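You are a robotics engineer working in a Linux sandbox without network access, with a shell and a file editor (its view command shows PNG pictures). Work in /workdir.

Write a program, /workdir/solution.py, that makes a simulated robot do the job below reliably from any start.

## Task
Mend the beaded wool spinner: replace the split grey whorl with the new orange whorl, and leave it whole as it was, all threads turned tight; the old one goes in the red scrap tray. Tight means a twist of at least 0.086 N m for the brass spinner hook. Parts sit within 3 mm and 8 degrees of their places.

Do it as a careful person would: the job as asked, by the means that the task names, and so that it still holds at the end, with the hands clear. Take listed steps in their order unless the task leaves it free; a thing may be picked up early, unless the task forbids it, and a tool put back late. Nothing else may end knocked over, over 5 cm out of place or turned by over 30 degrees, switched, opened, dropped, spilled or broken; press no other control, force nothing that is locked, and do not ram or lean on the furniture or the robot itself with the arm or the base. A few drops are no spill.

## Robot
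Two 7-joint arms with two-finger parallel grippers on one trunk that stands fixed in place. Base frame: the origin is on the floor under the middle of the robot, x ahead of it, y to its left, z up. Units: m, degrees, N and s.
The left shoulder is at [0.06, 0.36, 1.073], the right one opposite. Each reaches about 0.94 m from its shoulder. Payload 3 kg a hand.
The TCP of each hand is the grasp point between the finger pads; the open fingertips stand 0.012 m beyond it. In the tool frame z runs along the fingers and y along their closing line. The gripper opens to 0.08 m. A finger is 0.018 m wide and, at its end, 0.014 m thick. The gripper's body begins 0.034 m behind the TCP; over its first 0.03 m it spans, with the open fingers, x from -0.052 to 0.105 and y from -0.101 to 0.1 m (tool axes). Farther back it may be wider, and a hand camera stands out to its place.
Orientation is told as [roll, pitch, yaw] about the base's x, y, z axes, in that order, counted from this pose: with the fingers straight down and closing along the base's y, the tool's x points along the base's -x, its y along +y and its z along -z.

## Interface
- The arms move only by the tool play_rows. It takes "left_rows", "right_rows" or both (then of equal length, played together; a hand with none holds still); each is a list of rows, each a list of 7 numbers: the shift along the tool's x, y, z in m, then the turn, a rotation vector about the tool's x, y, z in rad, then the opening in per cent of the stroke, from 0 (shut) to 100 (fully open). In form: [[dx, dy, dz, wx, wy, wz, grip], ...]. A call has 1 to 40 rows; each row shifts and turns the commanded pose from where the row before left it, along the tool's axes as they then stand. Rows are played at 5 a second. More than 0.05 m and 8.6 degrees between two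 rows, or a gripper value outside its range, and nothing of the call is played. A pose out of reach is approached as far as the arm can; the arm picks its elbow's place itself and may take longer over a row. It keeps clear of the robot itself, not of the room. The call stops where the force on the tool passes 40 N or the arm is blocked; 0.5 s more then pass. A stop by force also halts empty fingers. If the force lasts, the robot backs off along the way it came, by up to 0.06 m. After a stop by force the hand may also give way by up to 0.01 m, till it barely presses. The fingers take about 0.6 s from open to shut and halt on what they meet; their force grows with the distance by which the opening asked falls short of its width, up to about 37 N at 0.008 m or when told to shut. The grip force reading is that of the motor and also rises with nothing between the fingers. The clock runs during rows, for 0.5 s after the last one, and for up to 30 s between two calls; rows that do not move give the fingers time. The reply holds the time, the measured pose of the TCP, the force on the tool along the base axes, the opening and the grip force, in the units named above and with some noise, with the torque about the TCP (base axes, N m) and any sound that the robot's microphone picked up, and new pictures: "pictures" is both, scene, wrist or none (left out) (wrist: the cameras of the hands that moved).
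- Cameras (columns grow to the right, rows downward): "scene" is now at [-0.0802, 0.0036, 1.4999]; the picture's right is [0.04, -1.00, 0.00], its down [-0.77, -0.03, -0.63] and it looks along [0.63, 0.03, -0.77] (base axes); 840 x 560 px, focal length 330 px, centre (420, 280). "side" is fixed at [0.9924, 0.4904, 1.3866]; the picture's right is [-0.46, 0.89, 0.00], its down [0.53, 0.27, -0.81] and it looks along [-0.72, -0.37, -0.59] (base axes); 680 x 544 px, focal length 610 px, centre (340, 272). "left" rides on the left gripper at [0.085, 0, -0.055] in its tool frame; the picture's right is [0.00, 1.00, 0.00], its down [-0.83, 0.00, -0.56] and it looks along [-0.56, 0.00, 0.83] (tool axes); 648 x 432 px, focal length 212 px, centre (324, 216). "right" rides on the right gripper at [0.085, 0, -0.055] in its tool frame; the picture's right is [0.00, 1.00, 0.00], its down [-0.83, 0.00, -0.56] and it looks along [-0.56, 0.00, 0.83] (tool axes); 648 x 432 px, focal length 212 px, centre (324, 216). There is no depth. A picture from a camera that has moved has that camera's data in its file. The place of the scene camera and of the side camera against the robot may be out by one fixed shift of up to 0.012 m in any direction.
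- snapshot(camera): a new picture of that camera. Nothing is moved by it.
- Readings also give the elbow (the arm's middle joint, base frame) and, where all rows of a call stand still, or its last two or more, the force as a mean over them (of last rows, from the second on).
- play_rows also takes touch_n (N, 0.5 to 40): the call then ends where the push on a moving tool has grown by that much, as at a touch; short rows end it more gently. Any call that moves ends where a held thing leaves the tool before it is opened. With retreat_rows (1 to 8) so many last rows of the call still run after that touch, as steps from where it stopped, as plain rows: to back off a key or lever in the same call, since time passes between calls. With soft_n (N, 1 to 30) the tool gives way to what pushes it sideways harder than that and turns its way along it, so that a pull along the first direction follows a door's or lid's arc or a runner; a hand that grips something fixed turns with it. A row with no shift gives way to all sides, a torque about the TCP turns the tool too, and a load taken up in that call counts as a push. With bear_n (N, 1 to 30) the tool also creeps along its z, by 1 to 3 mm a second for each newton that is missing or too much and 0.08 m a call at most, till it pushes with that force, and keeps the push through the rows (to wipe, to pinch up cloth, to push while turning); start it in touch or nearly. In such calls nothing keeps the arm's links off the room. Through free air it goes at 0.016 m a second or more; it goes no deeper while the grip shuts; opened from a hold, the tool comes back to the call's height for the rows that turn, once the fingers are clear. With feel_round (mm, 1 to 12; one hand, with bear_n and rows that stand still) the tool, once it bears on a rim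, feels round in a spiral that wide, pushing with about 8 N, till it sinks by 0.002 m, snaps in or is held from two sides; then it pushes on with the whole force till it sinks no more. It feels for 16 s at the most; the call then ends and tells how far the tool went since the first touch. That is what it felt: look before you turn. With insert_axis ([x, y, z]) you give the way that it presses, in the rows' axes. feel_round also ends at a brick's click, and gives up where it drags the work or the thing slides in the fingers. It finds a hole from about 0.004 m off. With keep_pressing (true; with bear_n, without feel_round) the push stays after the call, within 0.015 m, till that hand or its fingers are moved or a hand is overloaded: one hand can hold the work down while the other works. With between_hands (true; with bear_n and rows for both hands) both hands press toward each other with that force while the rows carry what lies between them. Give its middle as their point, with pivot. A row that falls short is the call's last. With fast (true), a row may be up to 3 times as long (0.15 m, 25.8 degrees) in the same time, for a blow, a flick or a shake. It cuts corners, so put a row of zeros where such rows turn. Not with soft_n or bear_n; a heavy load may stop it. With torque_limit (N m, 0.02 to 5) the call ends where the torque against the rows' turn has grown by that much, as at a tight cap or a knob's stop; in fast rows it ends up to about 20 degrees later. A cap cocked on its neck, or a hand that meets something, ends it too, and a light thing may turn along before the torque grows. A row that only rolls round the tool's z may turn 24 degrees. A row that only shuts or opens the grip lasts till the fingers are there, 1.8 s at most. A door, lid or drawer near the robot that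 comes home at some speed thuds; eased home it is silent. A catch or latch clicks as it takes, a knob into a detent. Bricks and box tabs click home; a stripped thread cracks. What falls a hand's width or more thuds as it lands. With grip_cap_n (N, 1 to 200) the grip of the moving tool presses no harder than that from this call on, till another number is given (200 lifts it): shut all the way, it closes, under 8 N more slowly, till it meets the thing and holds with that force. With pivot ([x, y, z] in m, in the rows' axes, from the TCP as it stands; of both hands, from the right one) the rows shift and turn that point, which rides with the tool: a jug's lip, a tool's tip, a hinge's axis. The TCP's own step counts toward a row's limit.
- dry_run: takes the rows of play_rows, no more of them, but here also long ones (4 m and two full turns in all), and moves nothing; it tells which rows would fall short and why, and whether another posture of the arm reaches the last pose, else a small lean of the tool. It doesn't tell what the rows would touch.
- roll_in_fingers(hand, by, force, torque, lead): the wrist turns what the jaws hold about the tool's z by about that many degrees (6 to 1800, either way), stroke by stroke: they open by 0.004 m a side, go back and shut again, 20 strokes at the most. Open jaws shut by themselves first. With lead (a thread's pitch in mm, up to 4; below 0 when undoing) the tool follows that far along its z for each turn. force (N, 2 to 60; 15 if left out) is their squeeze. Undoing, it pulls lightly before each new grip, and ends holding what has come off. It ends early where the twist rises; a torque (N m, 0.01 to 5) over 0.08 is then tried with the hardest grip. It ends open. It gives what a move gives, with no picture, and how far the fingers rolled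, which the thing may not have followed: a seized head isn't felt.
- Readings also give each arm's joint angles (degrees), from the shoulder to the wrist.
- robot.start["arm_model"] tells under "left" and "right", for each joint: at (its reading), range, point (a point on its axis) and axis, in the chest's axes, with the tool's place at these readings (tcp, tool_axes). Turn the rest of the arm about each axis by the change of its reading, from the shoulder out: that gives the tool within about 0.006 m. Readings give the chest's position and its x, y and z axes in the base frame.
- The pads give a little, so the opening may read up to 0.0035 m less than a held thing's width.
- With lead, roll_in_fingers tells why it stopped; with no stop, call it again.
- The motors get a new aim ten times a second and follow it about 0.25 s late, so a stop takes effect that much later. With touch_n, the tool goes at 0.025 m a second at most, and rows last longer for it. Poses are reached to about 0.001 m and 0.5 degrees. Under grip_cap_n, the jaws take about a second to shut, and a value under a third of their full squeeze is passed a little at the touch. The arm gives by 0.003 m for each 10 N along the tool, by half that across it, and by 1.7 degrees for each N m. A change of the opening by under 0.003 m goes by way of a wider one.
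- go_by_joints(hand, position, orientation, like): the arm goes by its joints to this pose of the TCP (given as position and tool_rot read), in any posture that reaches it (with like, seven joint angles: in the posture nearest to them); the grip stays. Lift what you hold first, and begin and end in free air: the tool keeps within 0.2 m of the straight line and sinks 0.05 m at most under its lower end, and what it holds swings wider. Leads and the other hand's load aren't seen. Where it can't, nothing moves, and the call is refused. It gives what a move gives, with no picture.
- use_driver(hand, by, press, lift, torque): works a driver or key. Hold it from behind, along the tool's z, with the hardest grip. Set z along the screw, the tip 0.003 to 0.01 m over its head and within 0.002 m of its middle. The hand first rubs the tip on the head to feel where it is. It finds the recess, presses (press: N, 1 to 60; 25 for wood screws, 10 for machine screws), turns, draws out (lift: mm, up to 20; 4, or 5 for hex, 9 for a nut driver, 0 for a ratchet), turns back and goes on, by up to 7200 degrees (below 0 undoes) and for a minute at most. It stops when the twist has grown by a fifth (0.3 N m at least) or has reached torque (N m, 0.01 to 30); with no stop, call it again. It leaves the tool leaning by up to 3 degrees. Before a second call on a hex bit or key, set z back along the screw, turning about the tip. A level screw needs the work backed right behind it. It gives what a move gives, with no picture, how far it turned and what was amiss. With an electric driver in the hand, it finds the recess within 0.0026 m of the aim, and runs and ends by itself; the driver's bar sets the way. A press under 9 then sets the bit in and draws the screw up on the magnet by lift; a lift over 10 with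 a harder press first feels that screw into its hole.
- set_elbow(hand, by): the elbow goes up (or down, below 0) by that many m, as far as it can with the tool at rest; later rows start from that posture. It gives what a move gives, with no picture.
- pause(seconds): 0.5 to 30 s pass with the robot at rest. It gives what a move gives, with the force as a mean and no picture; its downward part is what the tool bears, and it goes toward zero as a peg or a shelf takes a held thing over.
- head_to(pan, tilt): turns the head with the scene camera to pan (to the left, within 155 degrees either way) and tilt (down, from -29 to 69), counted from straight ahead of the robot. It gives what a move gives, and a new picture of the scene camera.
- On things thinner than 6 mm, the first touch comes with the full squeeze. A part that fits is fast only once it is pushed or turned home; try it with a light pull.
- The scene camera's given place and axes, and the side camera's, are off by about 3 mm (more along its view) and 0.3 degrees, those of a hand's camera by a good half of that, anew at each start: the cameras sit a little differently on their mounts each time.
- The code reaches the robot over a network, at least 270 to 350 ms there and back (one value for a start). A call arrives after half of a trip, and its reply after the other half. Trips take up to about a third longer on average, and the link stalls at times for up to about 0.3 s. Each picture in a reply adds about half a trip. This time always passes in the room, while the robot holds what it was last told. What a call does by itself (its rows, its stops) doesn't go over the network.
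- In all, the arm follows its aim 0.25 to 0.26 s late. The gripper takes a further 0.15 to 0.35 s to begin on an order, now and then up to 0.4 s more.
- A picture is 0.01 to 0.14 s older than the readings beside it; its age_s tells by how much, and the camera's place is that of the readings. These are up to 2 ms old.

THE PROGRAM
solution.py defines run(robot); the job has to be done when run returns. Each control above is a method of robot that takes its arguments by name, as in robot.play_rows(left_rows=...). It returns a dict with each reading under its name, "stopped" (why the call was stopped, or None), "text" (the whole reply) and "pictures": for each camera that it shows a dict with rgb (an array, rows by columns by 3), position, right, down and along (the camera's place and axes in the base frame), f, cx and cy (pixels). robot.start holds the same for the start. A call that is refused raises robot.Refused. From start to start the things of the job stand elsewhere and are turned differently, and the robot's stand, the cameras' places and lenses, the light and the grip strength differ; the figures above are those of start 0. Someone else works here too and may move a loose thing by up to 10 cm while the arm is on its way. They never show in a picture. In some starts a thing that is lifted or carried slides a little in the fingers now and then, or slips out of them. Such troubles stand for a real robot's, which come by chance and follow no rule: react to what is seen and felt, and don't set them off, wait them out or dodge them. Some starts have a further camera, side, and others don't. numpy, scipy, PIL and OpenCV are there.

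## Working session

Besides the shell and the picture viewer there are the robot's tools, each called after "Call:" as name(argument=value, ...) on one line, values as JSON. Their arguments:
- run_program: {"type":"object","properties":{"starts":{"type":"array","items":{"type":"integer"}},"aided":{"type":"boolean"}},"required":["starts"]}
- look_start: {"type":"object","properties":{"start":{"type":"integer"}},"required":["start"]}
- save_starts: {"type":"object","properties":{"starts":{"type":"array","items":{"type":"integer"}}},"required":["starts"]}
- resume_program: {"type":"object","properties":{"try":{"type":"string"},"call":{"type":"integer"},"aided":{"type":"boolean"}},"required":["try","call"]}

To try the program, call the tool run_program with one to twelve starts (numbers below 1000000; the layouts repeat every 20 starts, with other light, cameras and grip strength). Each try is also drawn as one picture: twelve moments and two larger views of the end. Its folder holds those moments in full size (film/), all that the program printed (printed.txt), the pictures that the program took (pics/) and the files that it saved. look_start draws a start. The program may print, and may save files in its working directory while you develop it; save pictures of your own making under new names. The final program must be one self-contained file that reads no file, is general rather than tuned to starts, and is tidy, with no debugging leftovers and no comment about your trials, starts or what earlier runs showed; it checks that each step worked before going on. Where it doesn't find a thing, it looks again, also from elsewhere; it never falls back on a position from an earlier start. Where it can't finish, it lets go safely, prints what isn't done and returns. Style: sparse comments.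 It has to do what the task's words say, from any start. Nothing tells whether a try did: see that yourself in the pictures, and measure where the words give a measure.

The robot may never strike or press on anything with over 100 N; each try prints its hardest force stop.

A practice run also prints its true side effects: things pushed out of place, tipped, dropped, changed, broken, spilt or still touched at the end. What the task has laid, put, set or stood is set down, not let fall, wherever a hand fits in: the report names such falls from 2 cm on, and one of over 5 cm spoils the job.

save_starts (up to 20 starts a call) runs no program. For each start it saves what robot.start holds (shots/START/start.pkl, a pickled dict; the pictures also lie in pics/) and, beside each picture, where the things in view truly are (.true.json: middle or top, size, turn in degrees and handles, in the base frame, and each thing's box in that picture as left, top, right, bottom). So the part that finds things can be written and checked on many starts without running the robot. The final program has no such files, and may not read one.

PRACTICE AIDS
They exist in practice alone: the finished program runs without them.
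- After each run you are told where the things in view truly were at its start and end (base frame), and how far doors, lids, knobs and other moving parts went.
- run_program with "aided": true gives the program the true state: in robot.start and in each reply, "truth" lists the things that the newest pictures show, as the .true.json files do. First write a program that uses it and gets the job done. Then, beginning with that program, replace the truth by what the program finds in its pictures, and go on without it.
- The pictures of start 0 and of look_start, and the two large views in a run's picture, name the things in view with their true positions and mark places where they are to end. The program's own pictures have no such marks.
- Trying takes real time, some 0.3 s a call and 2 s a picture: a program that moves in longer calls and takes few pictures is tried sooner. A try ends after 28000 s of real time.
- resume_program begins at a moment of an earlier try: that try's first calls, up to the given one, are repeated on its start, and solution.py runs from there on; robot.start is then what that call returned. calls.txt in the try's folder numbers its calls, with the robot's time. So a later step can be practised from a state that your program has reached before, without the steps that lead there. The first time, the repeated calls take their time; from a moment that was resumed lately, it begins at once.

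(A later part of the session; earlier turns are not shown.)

View /workdir/pics/m_scene.png

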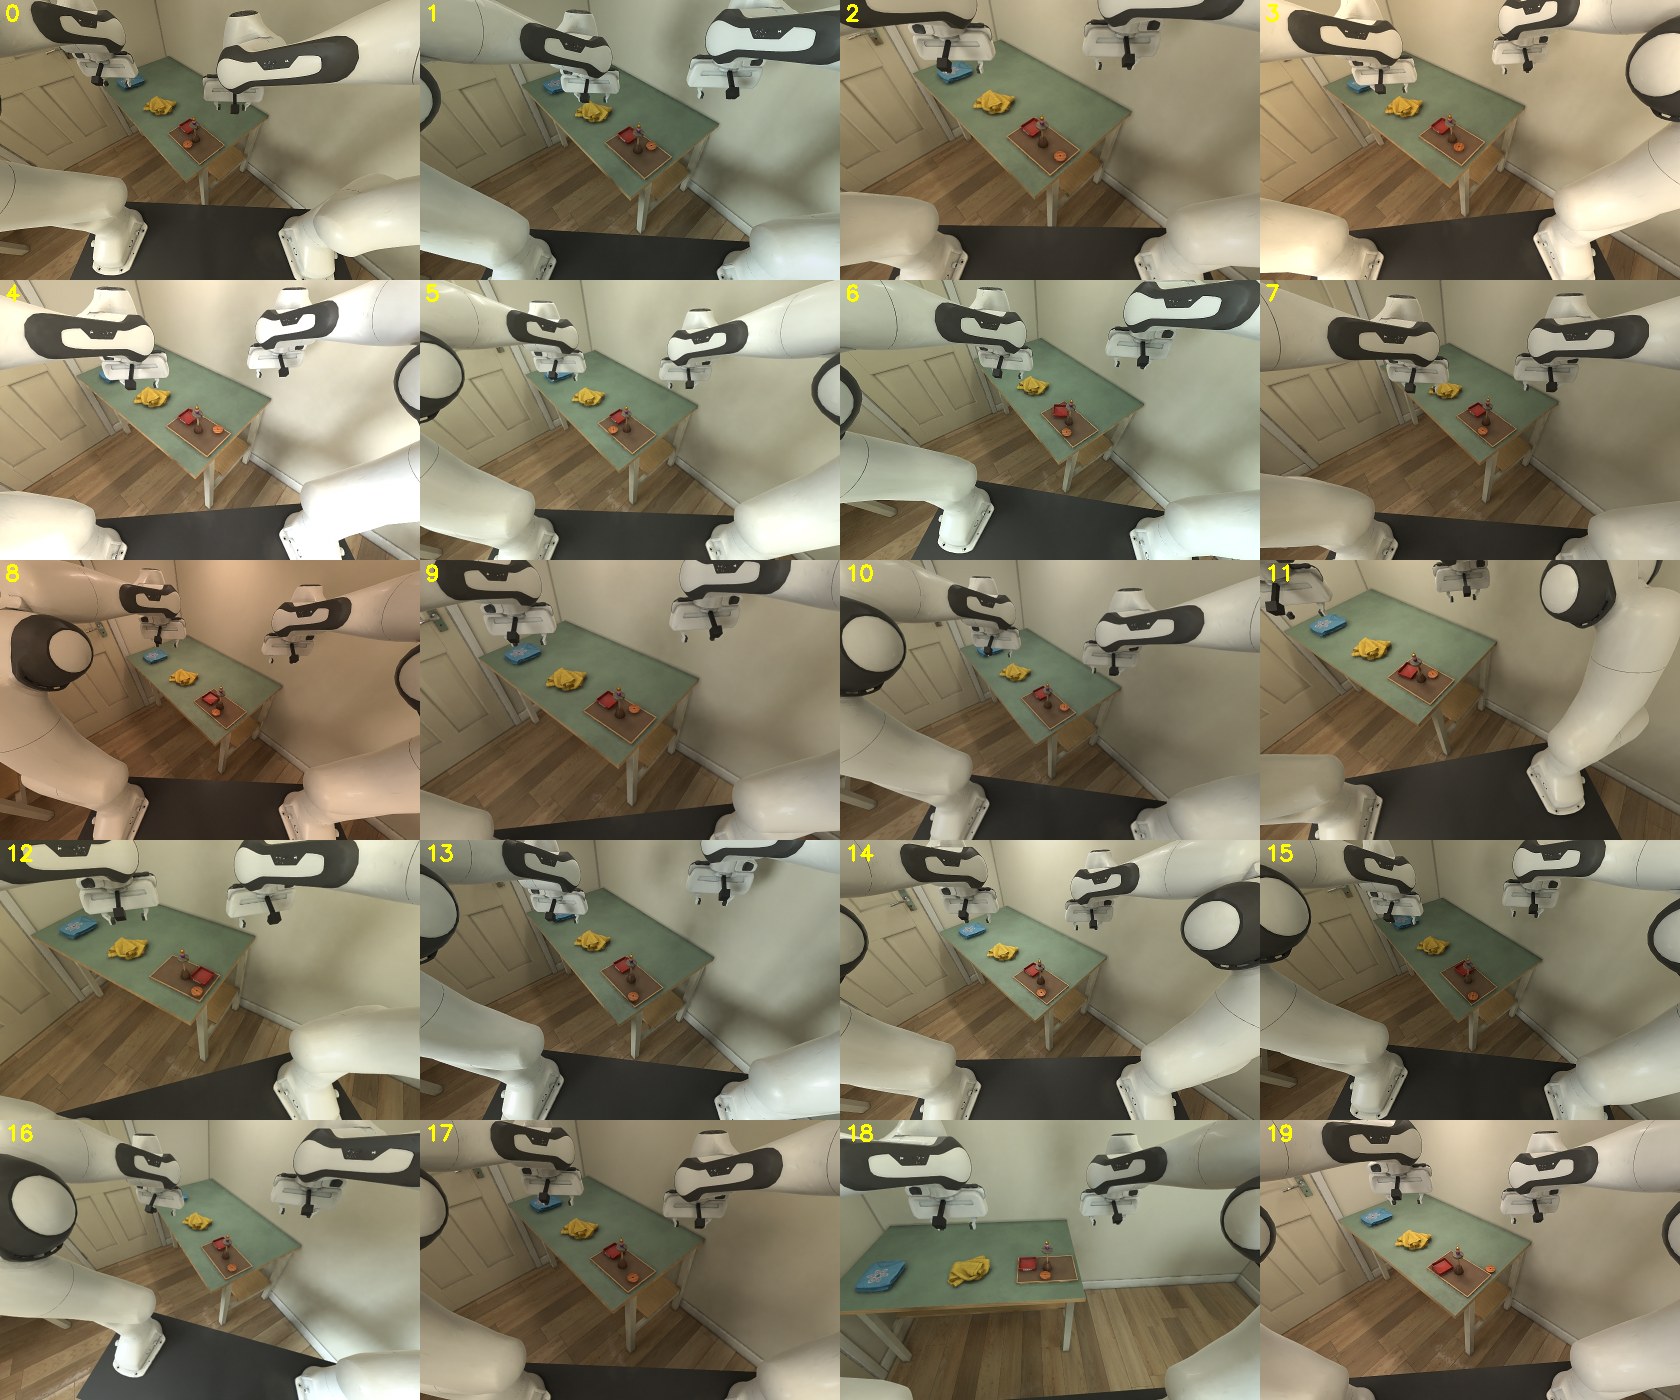

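View /workdir/pics/m_side.png

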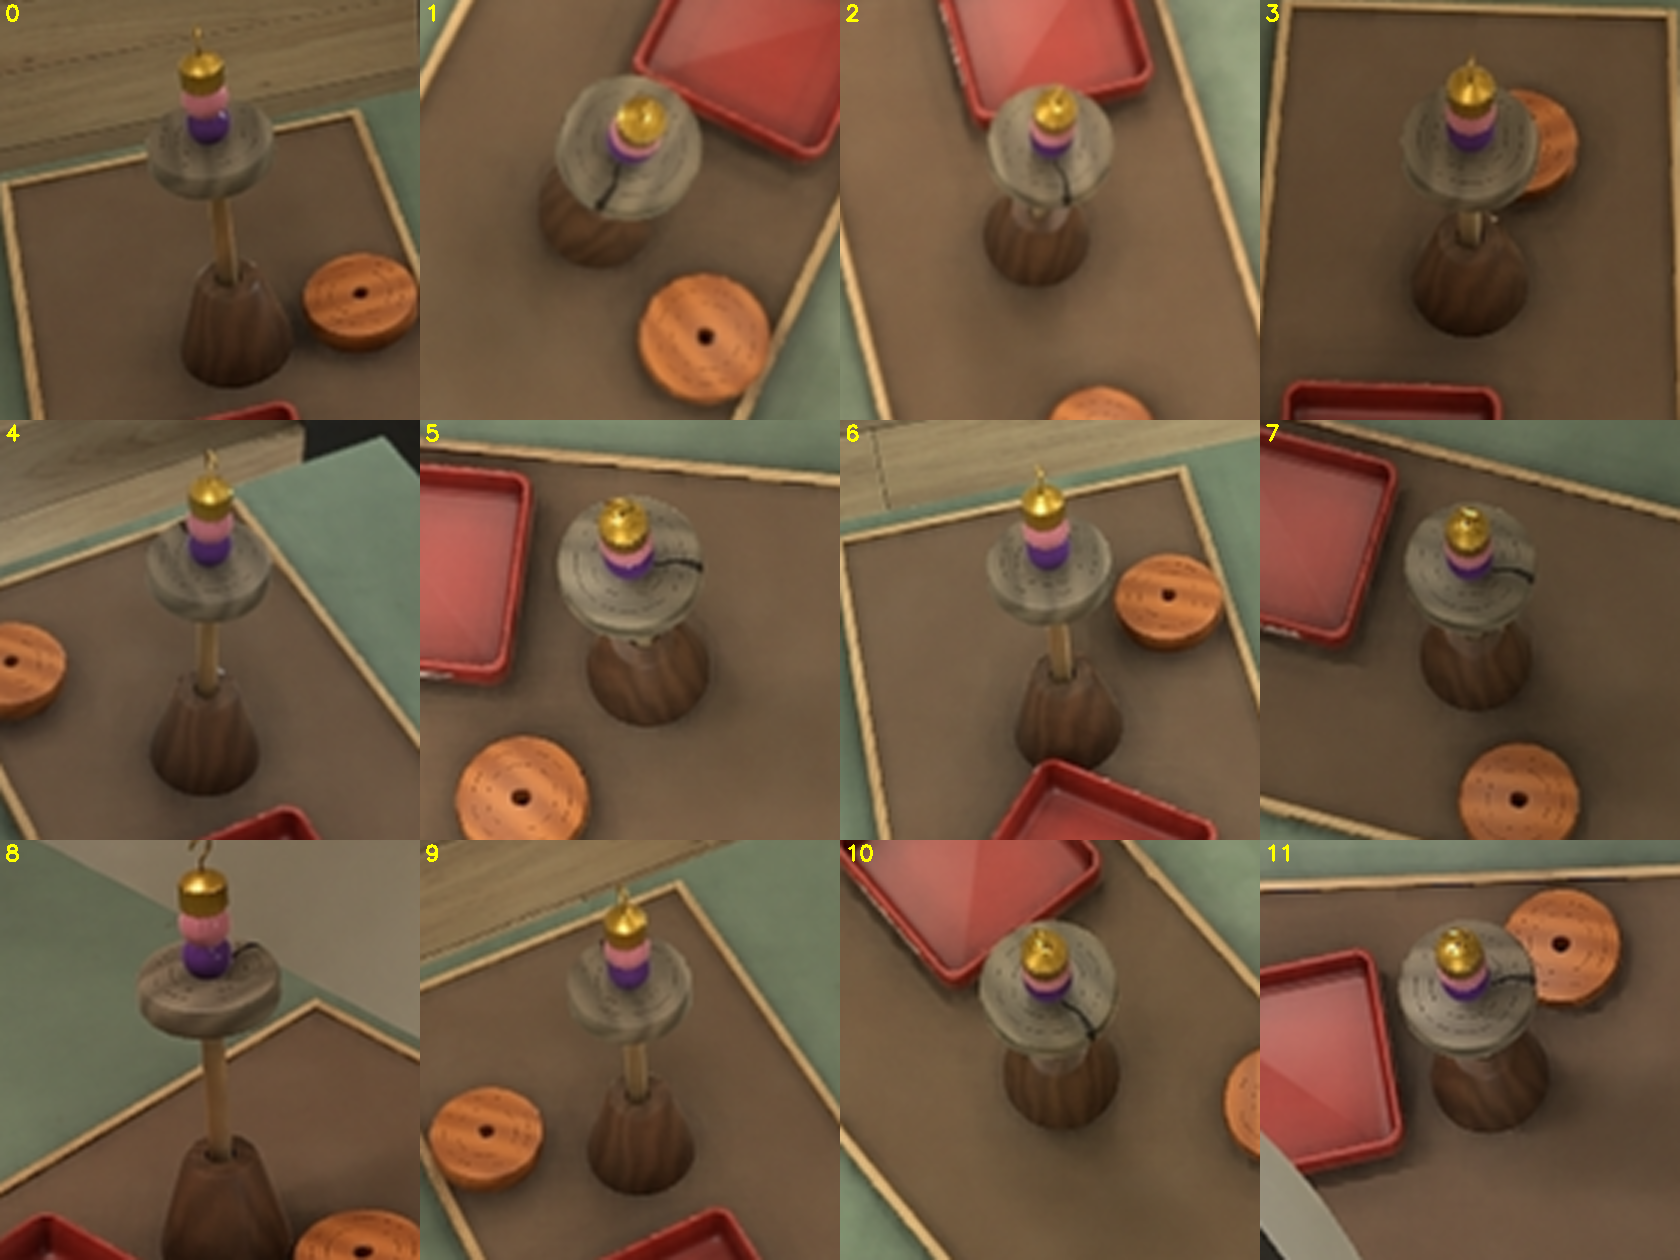

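```bash
cd /workdir; mkdir -p dev; cat > dev/base.py <<'E'
import numpy as np, cv2, pickle
from scipy.spatial.transform import Rotation as Rot
DOWN = np.diag([-1.0, 1.0, -1.0])
def rpy(r): return Rot.from_euler('xyz', r, degrees=True).as_matrix() @ DOWN
def ori(yaw, pitch=0.0):
    return Rot.from_euler('z', yaw, degrees=True).as_matrix() @ Rot.from_euler('y', pitch, degrees=True).as_matrix() @ DOWN
class Arm:
    def __init__(s, W, name): s.W=W; s.n=name; s.grip=min(100,W.last[name+'_gripper_width']/0.0008)
    @property
    def p(s): return np.array(s.W.last[s.n+'_position'])
    @property
    def R(s): return rpy(s.W.last[s.n+'_tool_rot'])
    def rd(s,k): return s.W.last[s.n+'_'+k]
    def rows(s,p,R=None,step=0.04,ang=8.0):
        R0=s.R; p0=s.p; R=R0 if R is None else R
        d=np.array(p)-p0; w=Rot.from_matrix(R0.T@R).as_rotvec()
        n=int(max(1,np.ceil(np.linalg.norm(d)/step),np.ceil(np.degrees(np.linalg.norm(w))/ang)))
        return [[*((R0@Rot.from_rotvec(w*i/n).as_matrix()).T@d/n),*(w/n),s.grip] for i in range(n)]
    def play(s,rows,**k):
        for i in range(0,len(rows),40):
            r=s.W.call('play_rows',**{s.n+'_rows':[[float(x) for x in q] for q in rows[i:i+40]]},**k)
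            if r['stopped']: break
        return r
    def go(s,p,R=None,step=0.04,ang=8.0,**k): return s.play(s.rows(p,R,step,ang),**k)
    def jaw(s,w,**k):
        s.grip=float(np.clip(w/0.0008,0,100)); return s.play([[0]*6+[s.grip]],**k)
    def still(s,n=2,**k): return s.play([[0]*6+[s.grip]]*n,**k)
    def show(s,tag=''):
        print(tag,s.n,'t',s.W.last['time'],'p',s.rd('position'),'rot',s.rd('tool_rot'),'F',s.rd('contact_force'),'M',s.rd('moment'),'w',s.rd('gripper_width'),'gf',s.rd('finger_force'),'stop',s.W.last['stopped'])
class World:
    def __init__(s,robot): s.r=robot; s.last=dict(robot.start); s.log=[]; s.L=Arm(s,'left'); s.R=Arm(s,'right')
    def call(s,name,**k):
        r=getattr(s.r,name)(**k); s.last.update(r); return r
    def truth(s):
        return {t['name']:t for t in s.last.get('truth',[])}
    def snap(s,cam,tag):
        r=s.call('snapshot',camera=cam)
        pickle.dump({k:v for k,v in s.last.items()},open(f'{tag}.pkl','wb'))
        return r['pictures'][cam]
def extra(r):
    return [l for l in r['text'].split('\n') if not l.startswith(('left_','right_','chest','head','time'))]
E
cat > dev/e1.py <<'E'
def run(robot):
    W=World(robot); A=W.L; B=W.R
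    print(type(robot.start['truth']), [m for m in dir(robot) if not m.startswith('_')])
    T=W.truth(); c=np.array(T['brass spinner hook']['centre'])
    B.go([0.35,-0.3,1.15]); B.show()
    A.go([c[0],c[1],1.05]); A.show()
    A.go([c[0],c[1],0.96]); A.show(); W.snap('left','a0')
    A.go([c[0],c[1],0.914],step=0.02); A.show(); W.snap('left','a1'); print(W.last['text'])
    A.go([c[0],c[1],1.0],step=0.02)
    A.go([c[0]+0.05,c[1],0.97],ori(0,-25)); A.show(); W.snap('left','a2')
    A.go([c[0]+0.02,c[1],0.93],ori(0,-25)); A.show(); W.snap('left','a3')
    A.go([c[0],c[1],1.05],ori(0))
    A.go([c[0]-0.12,c[1],1.0],ori(0,0)); A.show()
    A.go([c[0]-0.03,c[1],0.98],ori(0,0)); A.show(); W.snap('left','a4')
    W.snap('side','a5'); W.snap('scene','a6')
E
cat dev/base.py dev/e1.py > solution.py
```

```text
(no output)
```

Call:
run_program(starts=[0], aided=true)

```text
start 0: the program ran to its end; ended at 21 s after 17 calls; force stops 0; side effects: none; picture: runs/002_start0/film.png
truly, at the start (base frame, m): new orange whorl middle [0.488, 0.153, 0.755], turned 140.0 degrees; purple spinner bead middle [0.532, 0.112, 0.884], turned -135.0 degrees; pink spinner bead middle [0.532, 0.112, 0.898], turned -135.0 degrees; brass spinner hook middle [0.532, 0.112, 0.92], turned -135.0 degrees; split grey whorl middle [0.532, 0.112, 0.87], turned -135.0 degrees; red scrap tray inside top [0.625, 0.163, 0.752], turned -135.0 degrees; spinner shaft middle [0.532, 0.112, 0.83], turned -135.0 degrees; brown mending board middle [0.535, 0.115, 0.766], turned -135.0 degrees
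truly, at the end (base frame, m): new orange whorl middle [0.488, 0.153, 0.755], turned 140.0 degrees; purple spinner bead middle [0.532, 0.112, 0.884], turned -135.0 degrees; pink spinner bead middle [0.532, 0.112, 0.898], turned -135.0 degrees; brass spinner hook middle [0.532, 0.112, 0.92], turned -135.0 degrees; split grey whorl middle [0.532, 0.112, 0.87], turned -135.0 degrees; red scrap tray inside top [0.625, 0.163, 0.752], turned -135.0 degrees; spinner shaft middle [0.532, 0.112, 0.83], turned -135.0 degrees; brown mending board middle [0.535, 0.115, 0.766], turned -135.0 degrees; red scrap tray middle [0.625, 0.163, 0.759], turned -135.0 degrees
<class 'list'> ['Refused', 'start']
 right t 2.3 p [0.3464, -0.3004, 1.1464] rot [0.1, 0.0, 0.0] F [0.4, 0.6, 0.3] M [-0.01, 0.0, 0.01] w 0.0802 gf 0.1 stop None
 left t 4.8 p [0.5347, 0.1128, 1.0501] rot [0.2, 0.0, 0.1] F [0.5, 0.9, -0.1] M [-0.03, 0.02, 0.02] w 0.0799 gf 0.0 stop None
 left t 6.3 p [0.5292, 0.1104, 0.9594] rot [0.0, 0.0, 0.0] F [0.4, -0.6, -0.4] M [0.02, -0.03, 0.01] w 0.0799 gf 0.0 stop None
 left t 8.3 p [0.5324, 0.1109, 0.9131] rot [0.0, 0.0, 0.0] F [-0.5, -1.0, -0.1] M [0.0, 0.02, -0.01] w 0.0799 gf 0.1 stop None
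taken
 left t 12.3 p [0.5805, 0.111, 0.9707] rot [0.1, -25.1, 0.0] F [-0.3, 0.0, -0.6] M [0.01, 0.0, -0.03] w 0.0799 gf 0.0 stop None
 left t 14.2 p [0.5547, 0.1129, 0.9296] rot [0.1, -25.1, -0.2] F [0.5, -1.4, -0.7] M [-0.02, 0.01, -0.01] w 0.0799 gf 0.1 stop None
 left t 18.2 p [0.4145, 0.112, 0.9999] rot [0.1, 0.2, 0.1] F [0.0, 0.5, -0.4] M [0.02, 0.03, -0.02] w 0.0799 gf 0.1 stop None
 left t 19.7 p [0.4995, 0.1111, 0.9819] rot [0.3, 0.0, 0.0] F [-0.2, -0.6, 0.0] M [-0.01, -0.03, 0.03] w 0.0799 gf 0.1 stop None
```

```bash
cd /workdir; ls runs/002_start0 runs/002_start0/pics; cat runs/002_start0/calls.txt | cut -c1-200 | head -20; cat > dev/view.py <<'E'
import sys,pickle,cv2,numpy as np
def load(f,cam=None):
    d=pickle.load(open(f,'rb')); P=d['pictures']; return d,(P[cam] if cam else list(P.values())[0])
def crop(p,c,s,z):
    im=cv2.getRectSubPix(p['rgb'],s,c); return cv2.resize(im,None,fx=z,fy=z,interpolation=cv2.INTER_CUBIC)
def proj(p,X):
    d=np.asarray(X)-p['position']; z=d@p['along']
    return np.stack([p['cx']+p['f']*(d@p['right'])/z,p['cy']+p['f']*(d@p['down'])/z],-1)
def sheet(tiles,n,out):
    while len(tiles)%n: tiles.append(np.zeros_like(tiles[0]))
    cv2.imwrite(out,np.vstack([np.hstack(tiles[i:i+n]) for i in range(0,len(tiles),n)])[:,:,::-1])
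E
python3 -c "
import sys; sys.path.insert(0,'dev')
from view import *
T=[]
for a in ['a0','a1','a2','a3']:
    d,p=load(f'runs/002_start0/{a}.pkl'); u=proj(p,[0.532,0.112,0.895]); T.append(crop(p,tuple(map(float,u)),(200,160),4))
sheet(T,2,'pics/v.png')
"
```

```text
runs/002_start0:
a0.pkl
a1.pkl
a2.pkl
a3.pkl
a4.pkl
a5.pkl
a6.pkl
calls.txt
film
film.png
pics
printed.txt
solution.py

runs/002_start0/pics:
000_left.json
000_left.png
000_right.json
000_right.png
000_scene.json
000_scene.png
000_side.json
000_side.png
005_left.json
005_left.png
007_left.json
007_left.png
011_left.json
011_left.png
013_left.json
013_left.png
018_left.json
018_left.png
019_side.json
019_side.png
020_scene.json
020_scene.png
1 2.3 s play_rows
2 4.8 s play_rows
3 6.3 s play_rows
4 6.6 s snapshot
5 8.3 s play_rows
6 8.7 s snapshot
7 10.7 s play_rows
8 12.3 s play_rows
9 12.6 s snapshot
10 14.2 s play_rows
11 14.6 s snapshot
12 16.4 s play_rows
13 18.2 s play_rows
14 19.7 s play_rows
15 20.1 s snapshot
16 20.6 s snapshot
17 21.1 s snapshot
```

View /workdir/pics/v.png

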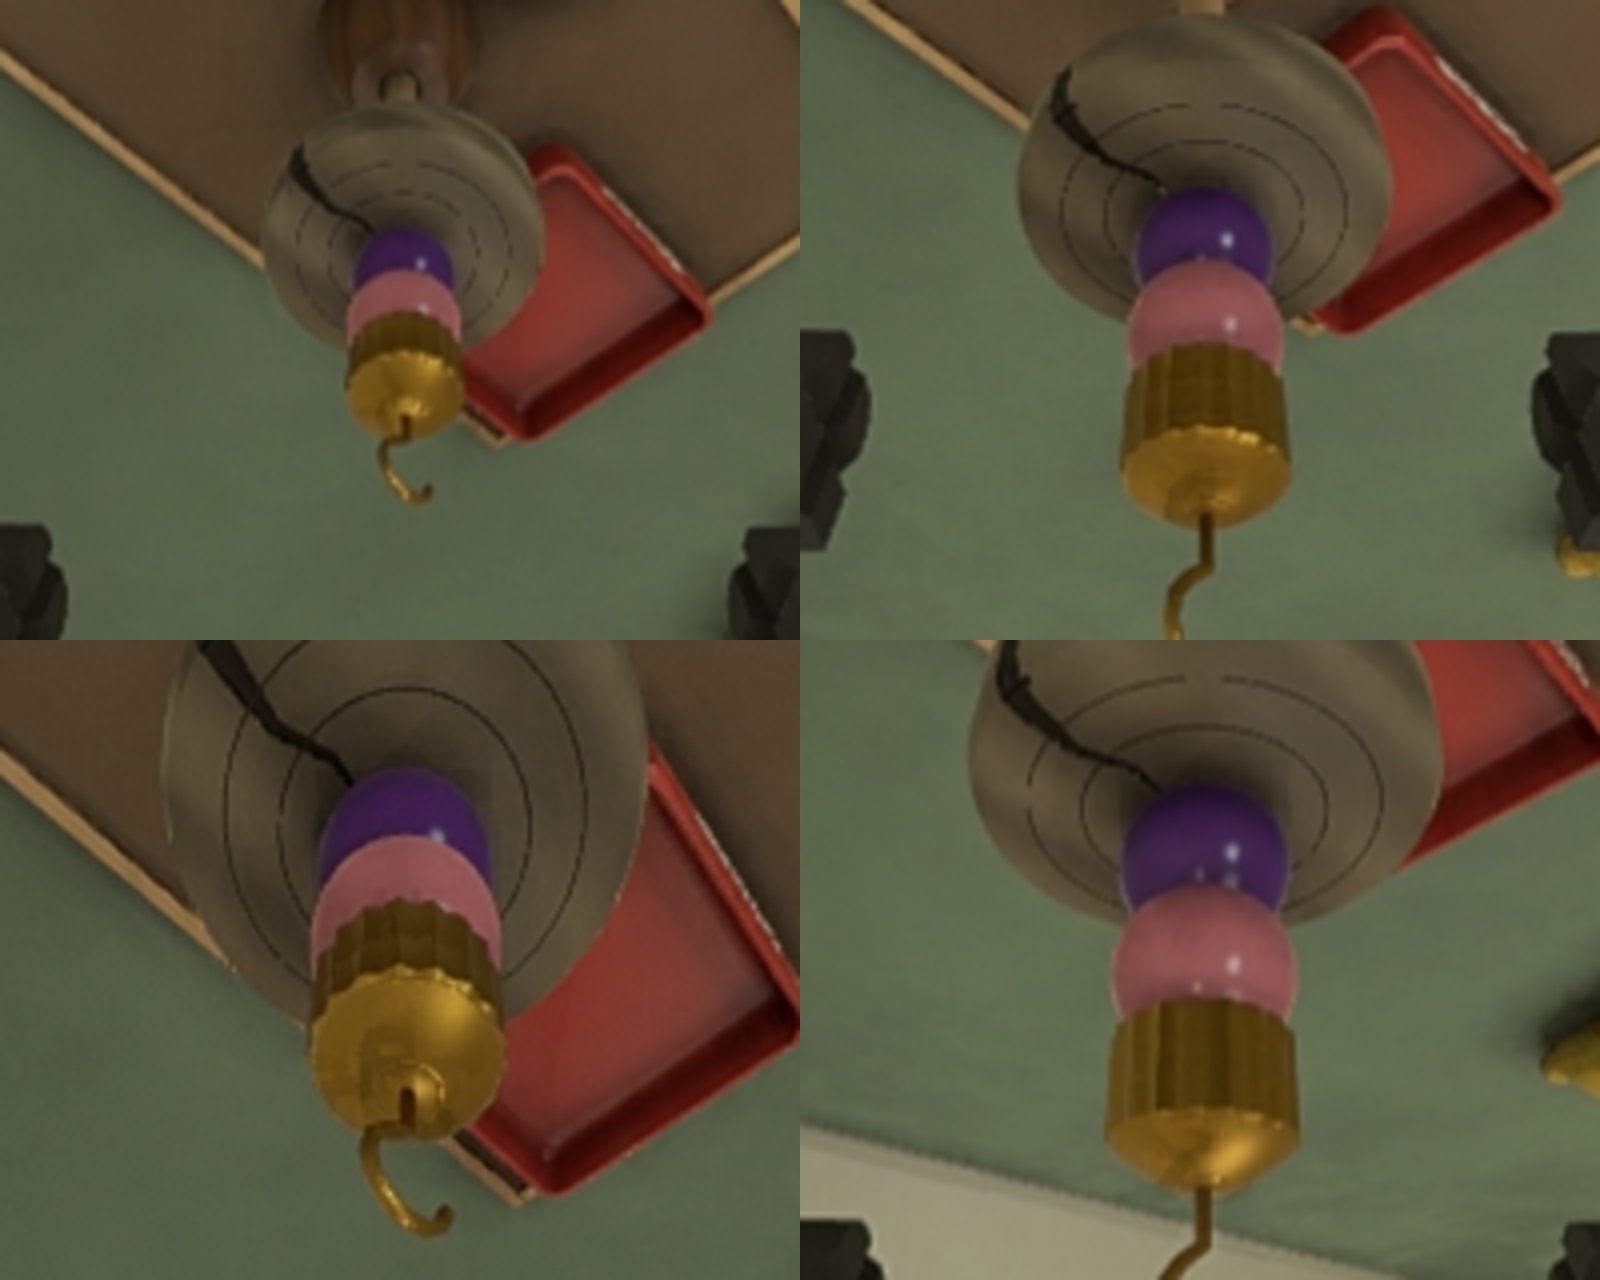

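```bash
cd /workdir; python3 - <<'E'
s=open('dev/base.py').read()
s=s.replace("s.grip=min(100,W.last[name+'_gripper_width']/0.0008)","s.grip=min(100,W.last[name+'_gripper_width']/0.0008); s.sync()\n    def sync(s): s.cp=s.p; s.cR=s.R")
s=s.replace("R0=s.R; p0=s.p;","R0=s.cR; p0=s.cp;")
s=s.replace("""            if r['stopped']: break
""","""            if r['stopped'] or 'bear_n' in k or 'soft_n' in k: s.sync(); break
            for q in rows[i:i+40]:
                s.cp=s.cp+s.cR@np.array(q[:3]); s.cR=s.cR@Rot.from_rotvec(q[3:6]).as_matrix()
""")
open('dev/base.py','w').write(s)
E
cat > dev/e2.py <<'E'
def run(robot):
    W=World(robot); A=W.L; B=W.R
    T=W.truth(); c=np.array(T['brass spinner hook']['centre'])
    B.go([0.40,-0.25,1.1]); B.show()
    # observer: camera on the far side from the spindle, looking along +y
    Rb=ori(90,-45)
    B.go([0.45,-0.2,1.05],Rb); B.show()
    B.go([c[0],c[1]-0.13,0.93],Rb); B.show(); W.snap('right','b0')
    Ra=ori(-90)
    A.go([c[0],c[1],1.05],Ra); A.show()
    A.jaw(0.035)
    A.go([c[0],c[1],0.96]); A.show(); A.still(3); A.show()
    A.go([c[0],c[1],0.917],step=0.02); A.show(); A.still(3); A.show();  W.snap('right','b1')
    A.jaw(0.0,grip_cap_n=15); A.still(3); A.show(); W.snap('right','b2'); W.snap('left','a2')
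    r=W.call('roll_in_fingers',hand='left',by=-90,lead=-1.0); A.sync(); A.show(); print(extra(r)); W.snap('right','b3')
    print(W.truth())
E
cat dev/base.py dev/e2.py > solution.py
```

```text
(no output)
```

Call:
run_program(starts=[0], aided=true)

```text
start 0: the program ran to its end; ended at 32 s after 17 calls; force stops 0; side effects: none; picture: runs/003_start0/film.png
truly, at the start (base frame, m): new orange whorl middle [0.488, 0.153, 0.755], turned 140.0 degrees; purple spinner bead middle [0.532, 0.112, 0.884], turned -135.0 degrees; pink spinner bead middle [0.532, 0.112, 0.898], turned -135.0 degrees; brass spinner hook middle [0.532, 0.112, 0.92], turned -135.0 degrees; split grey whorl middle [0.532, 0.112, 0.87], turned -135.0 degrees; red scrap tray inside top [0.625, 0.163, 0.752], turned -135.0 degrees; spinner shaft middle [0.532, 0.112, 0.83], turned -135.0 degrees; brown mending board middle [0.535, 0.115, 0.766], turned -135.0 degrees
truly, at the end (base frame, m): new orange whorl middle [0.488, 0.153, 0.755], turned 140.0 degrees; purple spinner bead middle [0.529, 0.111, 0.884], turned -45.0 degrees; pink spinner bead middle [0.529, 0.111, 0.898], turned -45.0 degrees; brass spinner hook middle [0.529, 0.11, 0.92], turned -45.0 degrees; split grey whorl middle [0.53, 0.111, 0.87], turned -45.0 degrees; red scrap tray inside top [0.625, 0.163, 0.752], turned -135.0 degrees; spinner shaft middle [0.53, 0.111, 0.83], turned -45.0 degrees; brown mending board middle [0.535, 0.115, 0.766], turned -135.0 degrees; red scrap tray middle [0.625, 0.163, 0.759], turned -135.0 degrees; yellow beaded t-shirt middle [0.813, 0.379, 0.762], its own corners (two of the hem, then the upper outer ends) [[0.741, 0.386, 0.756], [0.765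, 0.407, 0.741], [0.795, 0.356, 0.741], [0.848, 0.49, 0.741]], the middle of its top edge [0.848, 0.366, 0.744], 23% lying open
07] rot [-0.1, 0.0, -89.8] F [0.3, 0.0, -0.4] M [0.03, -0.03, 0.03] w 0.0352 gf 0.1 stop None
 left t 17.2 p [0.5306, 0.1119, 0.9163] rot [-0.1, 0.1, -89.9] F [-0.1, -0.5, 0.3] M [-0.01, 0.02, 0.02] w 0.0352 gf 0.1 stop None
 left t 18.7 p [0.5306, 0.1119, 0.9165] rot [-0.1, 0.0, -89.8] F [0.6, -0.5, 0.2] M [0.03, 0.02, 0.01] w 0.0352 gf 0.0 stop None
 left t 23.1 p [0.5306, 0.1119, 0.9165] rot [-0.1, 0.0, -89.8] F [-0.7, -0.3, -0.4] M [0.0, 0.04, -0.03] w 0.0175 gf 14.2 stop None
 left t 31.7 p [0.5296, 0.1121, 0.9168] rot [-0.2, -0.2, 0.2] F [0.6, 0.5, 0.3] M [0.04, 0.0, -0.03] w 0.0285 gf 0.0 stop None
['fingers rolled: -90.0', 'strokes: 2']
{'new orange whorl': {'name': 'new orange whorl', 'centre': [0.488, 0.153, 0.755], 'size': [0.054, 0.054, 0.014], 'yaw': 140.0, 'tilt': 0, 'foot_top_z': [0.748, 0.762]}, 'purple spinner bead': {'name': 'purple spinner bead', 'centre': [0.529, 0.111, 0.884], 'size': [0.019, 0.019, 0.014], 'yaw': -45.0, 'tilt': 1, 'foot_top_z': [0.877, 0.891]}, 'pink spinner bead': {'name': 'pink spinner bead', 'centre': [0.529, 0.111, 0.898], 'size': [0.019, 0.019, 0.014], 'yaw': -45.0, 'tilt': 1, 'foot_top_z': [0.891, 0.905]}, 'brass spinner hook': {'name': 'brass spinner hook', 'centre': [0.529, 0.11, 0.92], 'size': [0.018, 0.018, 0.03], 'yaw': -45.0, 'tilt': 1, 'foot_top_z': [0.905, 0.935]}, 'split grey whorl': {'name': 'split grey whorl', 'centre': [0.53, 0.111, 0.87], 'size': [0.054, 0.054, 0.014], 'yaw': -45.0, 'tilt': 1, 'foot_top_z': [0.862, 0.878]}, 'red scrap tray inside': {'name': 'red scrap tray inside', 'top': [0.625, 0.163, 0.752], 'size': [0.082, 0.082], 'yaw': -135.0}, 'spinner shaft': {'name': 'spinner shaft',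 'centre': [0.53, 0.111, 0.83], 'size': [0.02, 0.02, 0.164], 'yaw': -45.0, 'tilt': 1, 'foot_top_z': [0.748, 0.913]}, 'brown mending board': {'name': 'brown mending board', 'centre': [0.535, 0.115, 0.766], 'size': [0.3, 0.19, 0.052], 'yaw': -135.0, 'tilt': 0, 'foot_top_z': [0.74, 0.792]}, 'red scrap tray': {'name': 'red scrap tray', 'centre': [0.625, 0.163, 0.759], 'size': [0.09, 0.09, 0.022], 'yaw': -135.0, 'tilt': 0, 'foot_top_z': [0.748, 0.77]}, 'yellow beaded t-shirt': {'name': 'yellow beaded t-shirt', 'centre': [0.813, 0.379, 0.762], 'corners': [[0.753, 0.309, 0.773], [0.877, 0.291, 0.748], [0.875, 0.467, 0.753], [0.776, 0.493, 0.75]], 'top_z': 0.801, 'own_corners': [[0.741, 0.386, 0.756], [0.765, 0.407, 0.741], [0.795, 0.356, 0.741], [0.848, 0.49, 0.741]], 'lies_open': 0.23, 'neck': [0.848, 0.366, 0.744]}}
```

```bash
cd /workdir; cat runs/003_start0/printed.txt | cut -c1-200 | head -12; python3 -c "
import sys; sys.path.insert(0,'dev')
from view import *
T=[]
for a in ['b0','b1','b2','a2']:
    d,p=load(f'runs/003_start0/{a}.pkl'); u=proj(p,[0.532,0.112,0.88 if a!='b0' else 0.83]); T.append(crop(p,tuple(map(float,u)),(260,220),3))
sheet(T,2,'pics/v.png')
"
```

```text
 right t 1.7 p [0.3978, -0.2517, 1.0982] rot [0.3, 0.0, 0.0] F [-0.1, 0.6, 0.4] M [0.0, -0.02, -0.02] w 0.0802 gf 0.1 stop None
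 right t 5.3 p [0.451, -0.2002, 1.0489] rot [-0.2, -45.0, 90.1] F [0.0, -0.3, 0.5] M [0.02, 0.03, 0.01] w 0.0802 gf 0.0 stop None
 right t 7.4 p [0.5311, -0.0184, 0.931] rot [0.0, -45.0, 90.1] F [-0.1, 0.0, -0.2] M [0.04, -0.01, -0.05] w 0.0802 gf 0.1 stop None
 left t 11.2 p [0.5315, 0.1118, 1.0506] rot [-0.1, 0.2, -90.0] F [0.6, 0.2, 0.5] M [-0.03, 0.01, 0.02] w 0.0799 gf 0.0 stop None
 left t 14.2 p [0.5306, 0.1133, 0.9605] rot [-0.1, 0.1, -89.9] F [-0.3, -0.5, 0.4] M [0.01, -0.04, -0.02] w 0.0352 gf 0.1 stop None
 left t 15.7 p [0.5306, 0.1133, 0.9607] rot [-0.1, 0.0, -89.8] F [0.3, 0.0, -0.4] M [0.03, -0.03, 0.03] w 0.0352 gf 0.1 stop None
 left t 17.2 p [0.5306, 0.1119, 0.9163] rot [-0.1, 0.1, -89.9] F [-0.1, -0.5, 0.3] M [-0.01, 0.02, 0.02] w 0.0352 gf 0.1 stop None
 left t 18.7 p [0.5306, 0.1119, 0.9165] rot [-0.1, 0.0, -89.8] F [0.6, -0.5, 0.2] M [0.03, 0.02, 0.01] w 0.0352 gf 0.0 stop None
 left t 23.1 p [0.5306, 0.1119, 0.9165] rot [-0.1, 0.0, -89.8] F [-0.7, -0.3, -0.4] M [0.0, 0.04, -0.03] w 0.0175 gf 14.2 stop None
 left t 31.7 p [0.5296, 0.1121, 0.9168] rot [-0.2, -0.2, 0.2] F [0.6, 0.5, 0.3] M [0.04, 0.0, -0.03] w 0.0285 gf 0.0 stop None
['fingers rolled: -90.0', 'strokes: 2']
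{'new orange whorl': {'name': 'new orange whorl', 'centre': [0.488, 0.153, 0.755], 'size': [0.054, 0.054, 0.014], 'yaw': 140.0, 'tilt': 0, 'foot_top_z': [0.748, 0.762]}, 'purple spinner bead': {'name'
```

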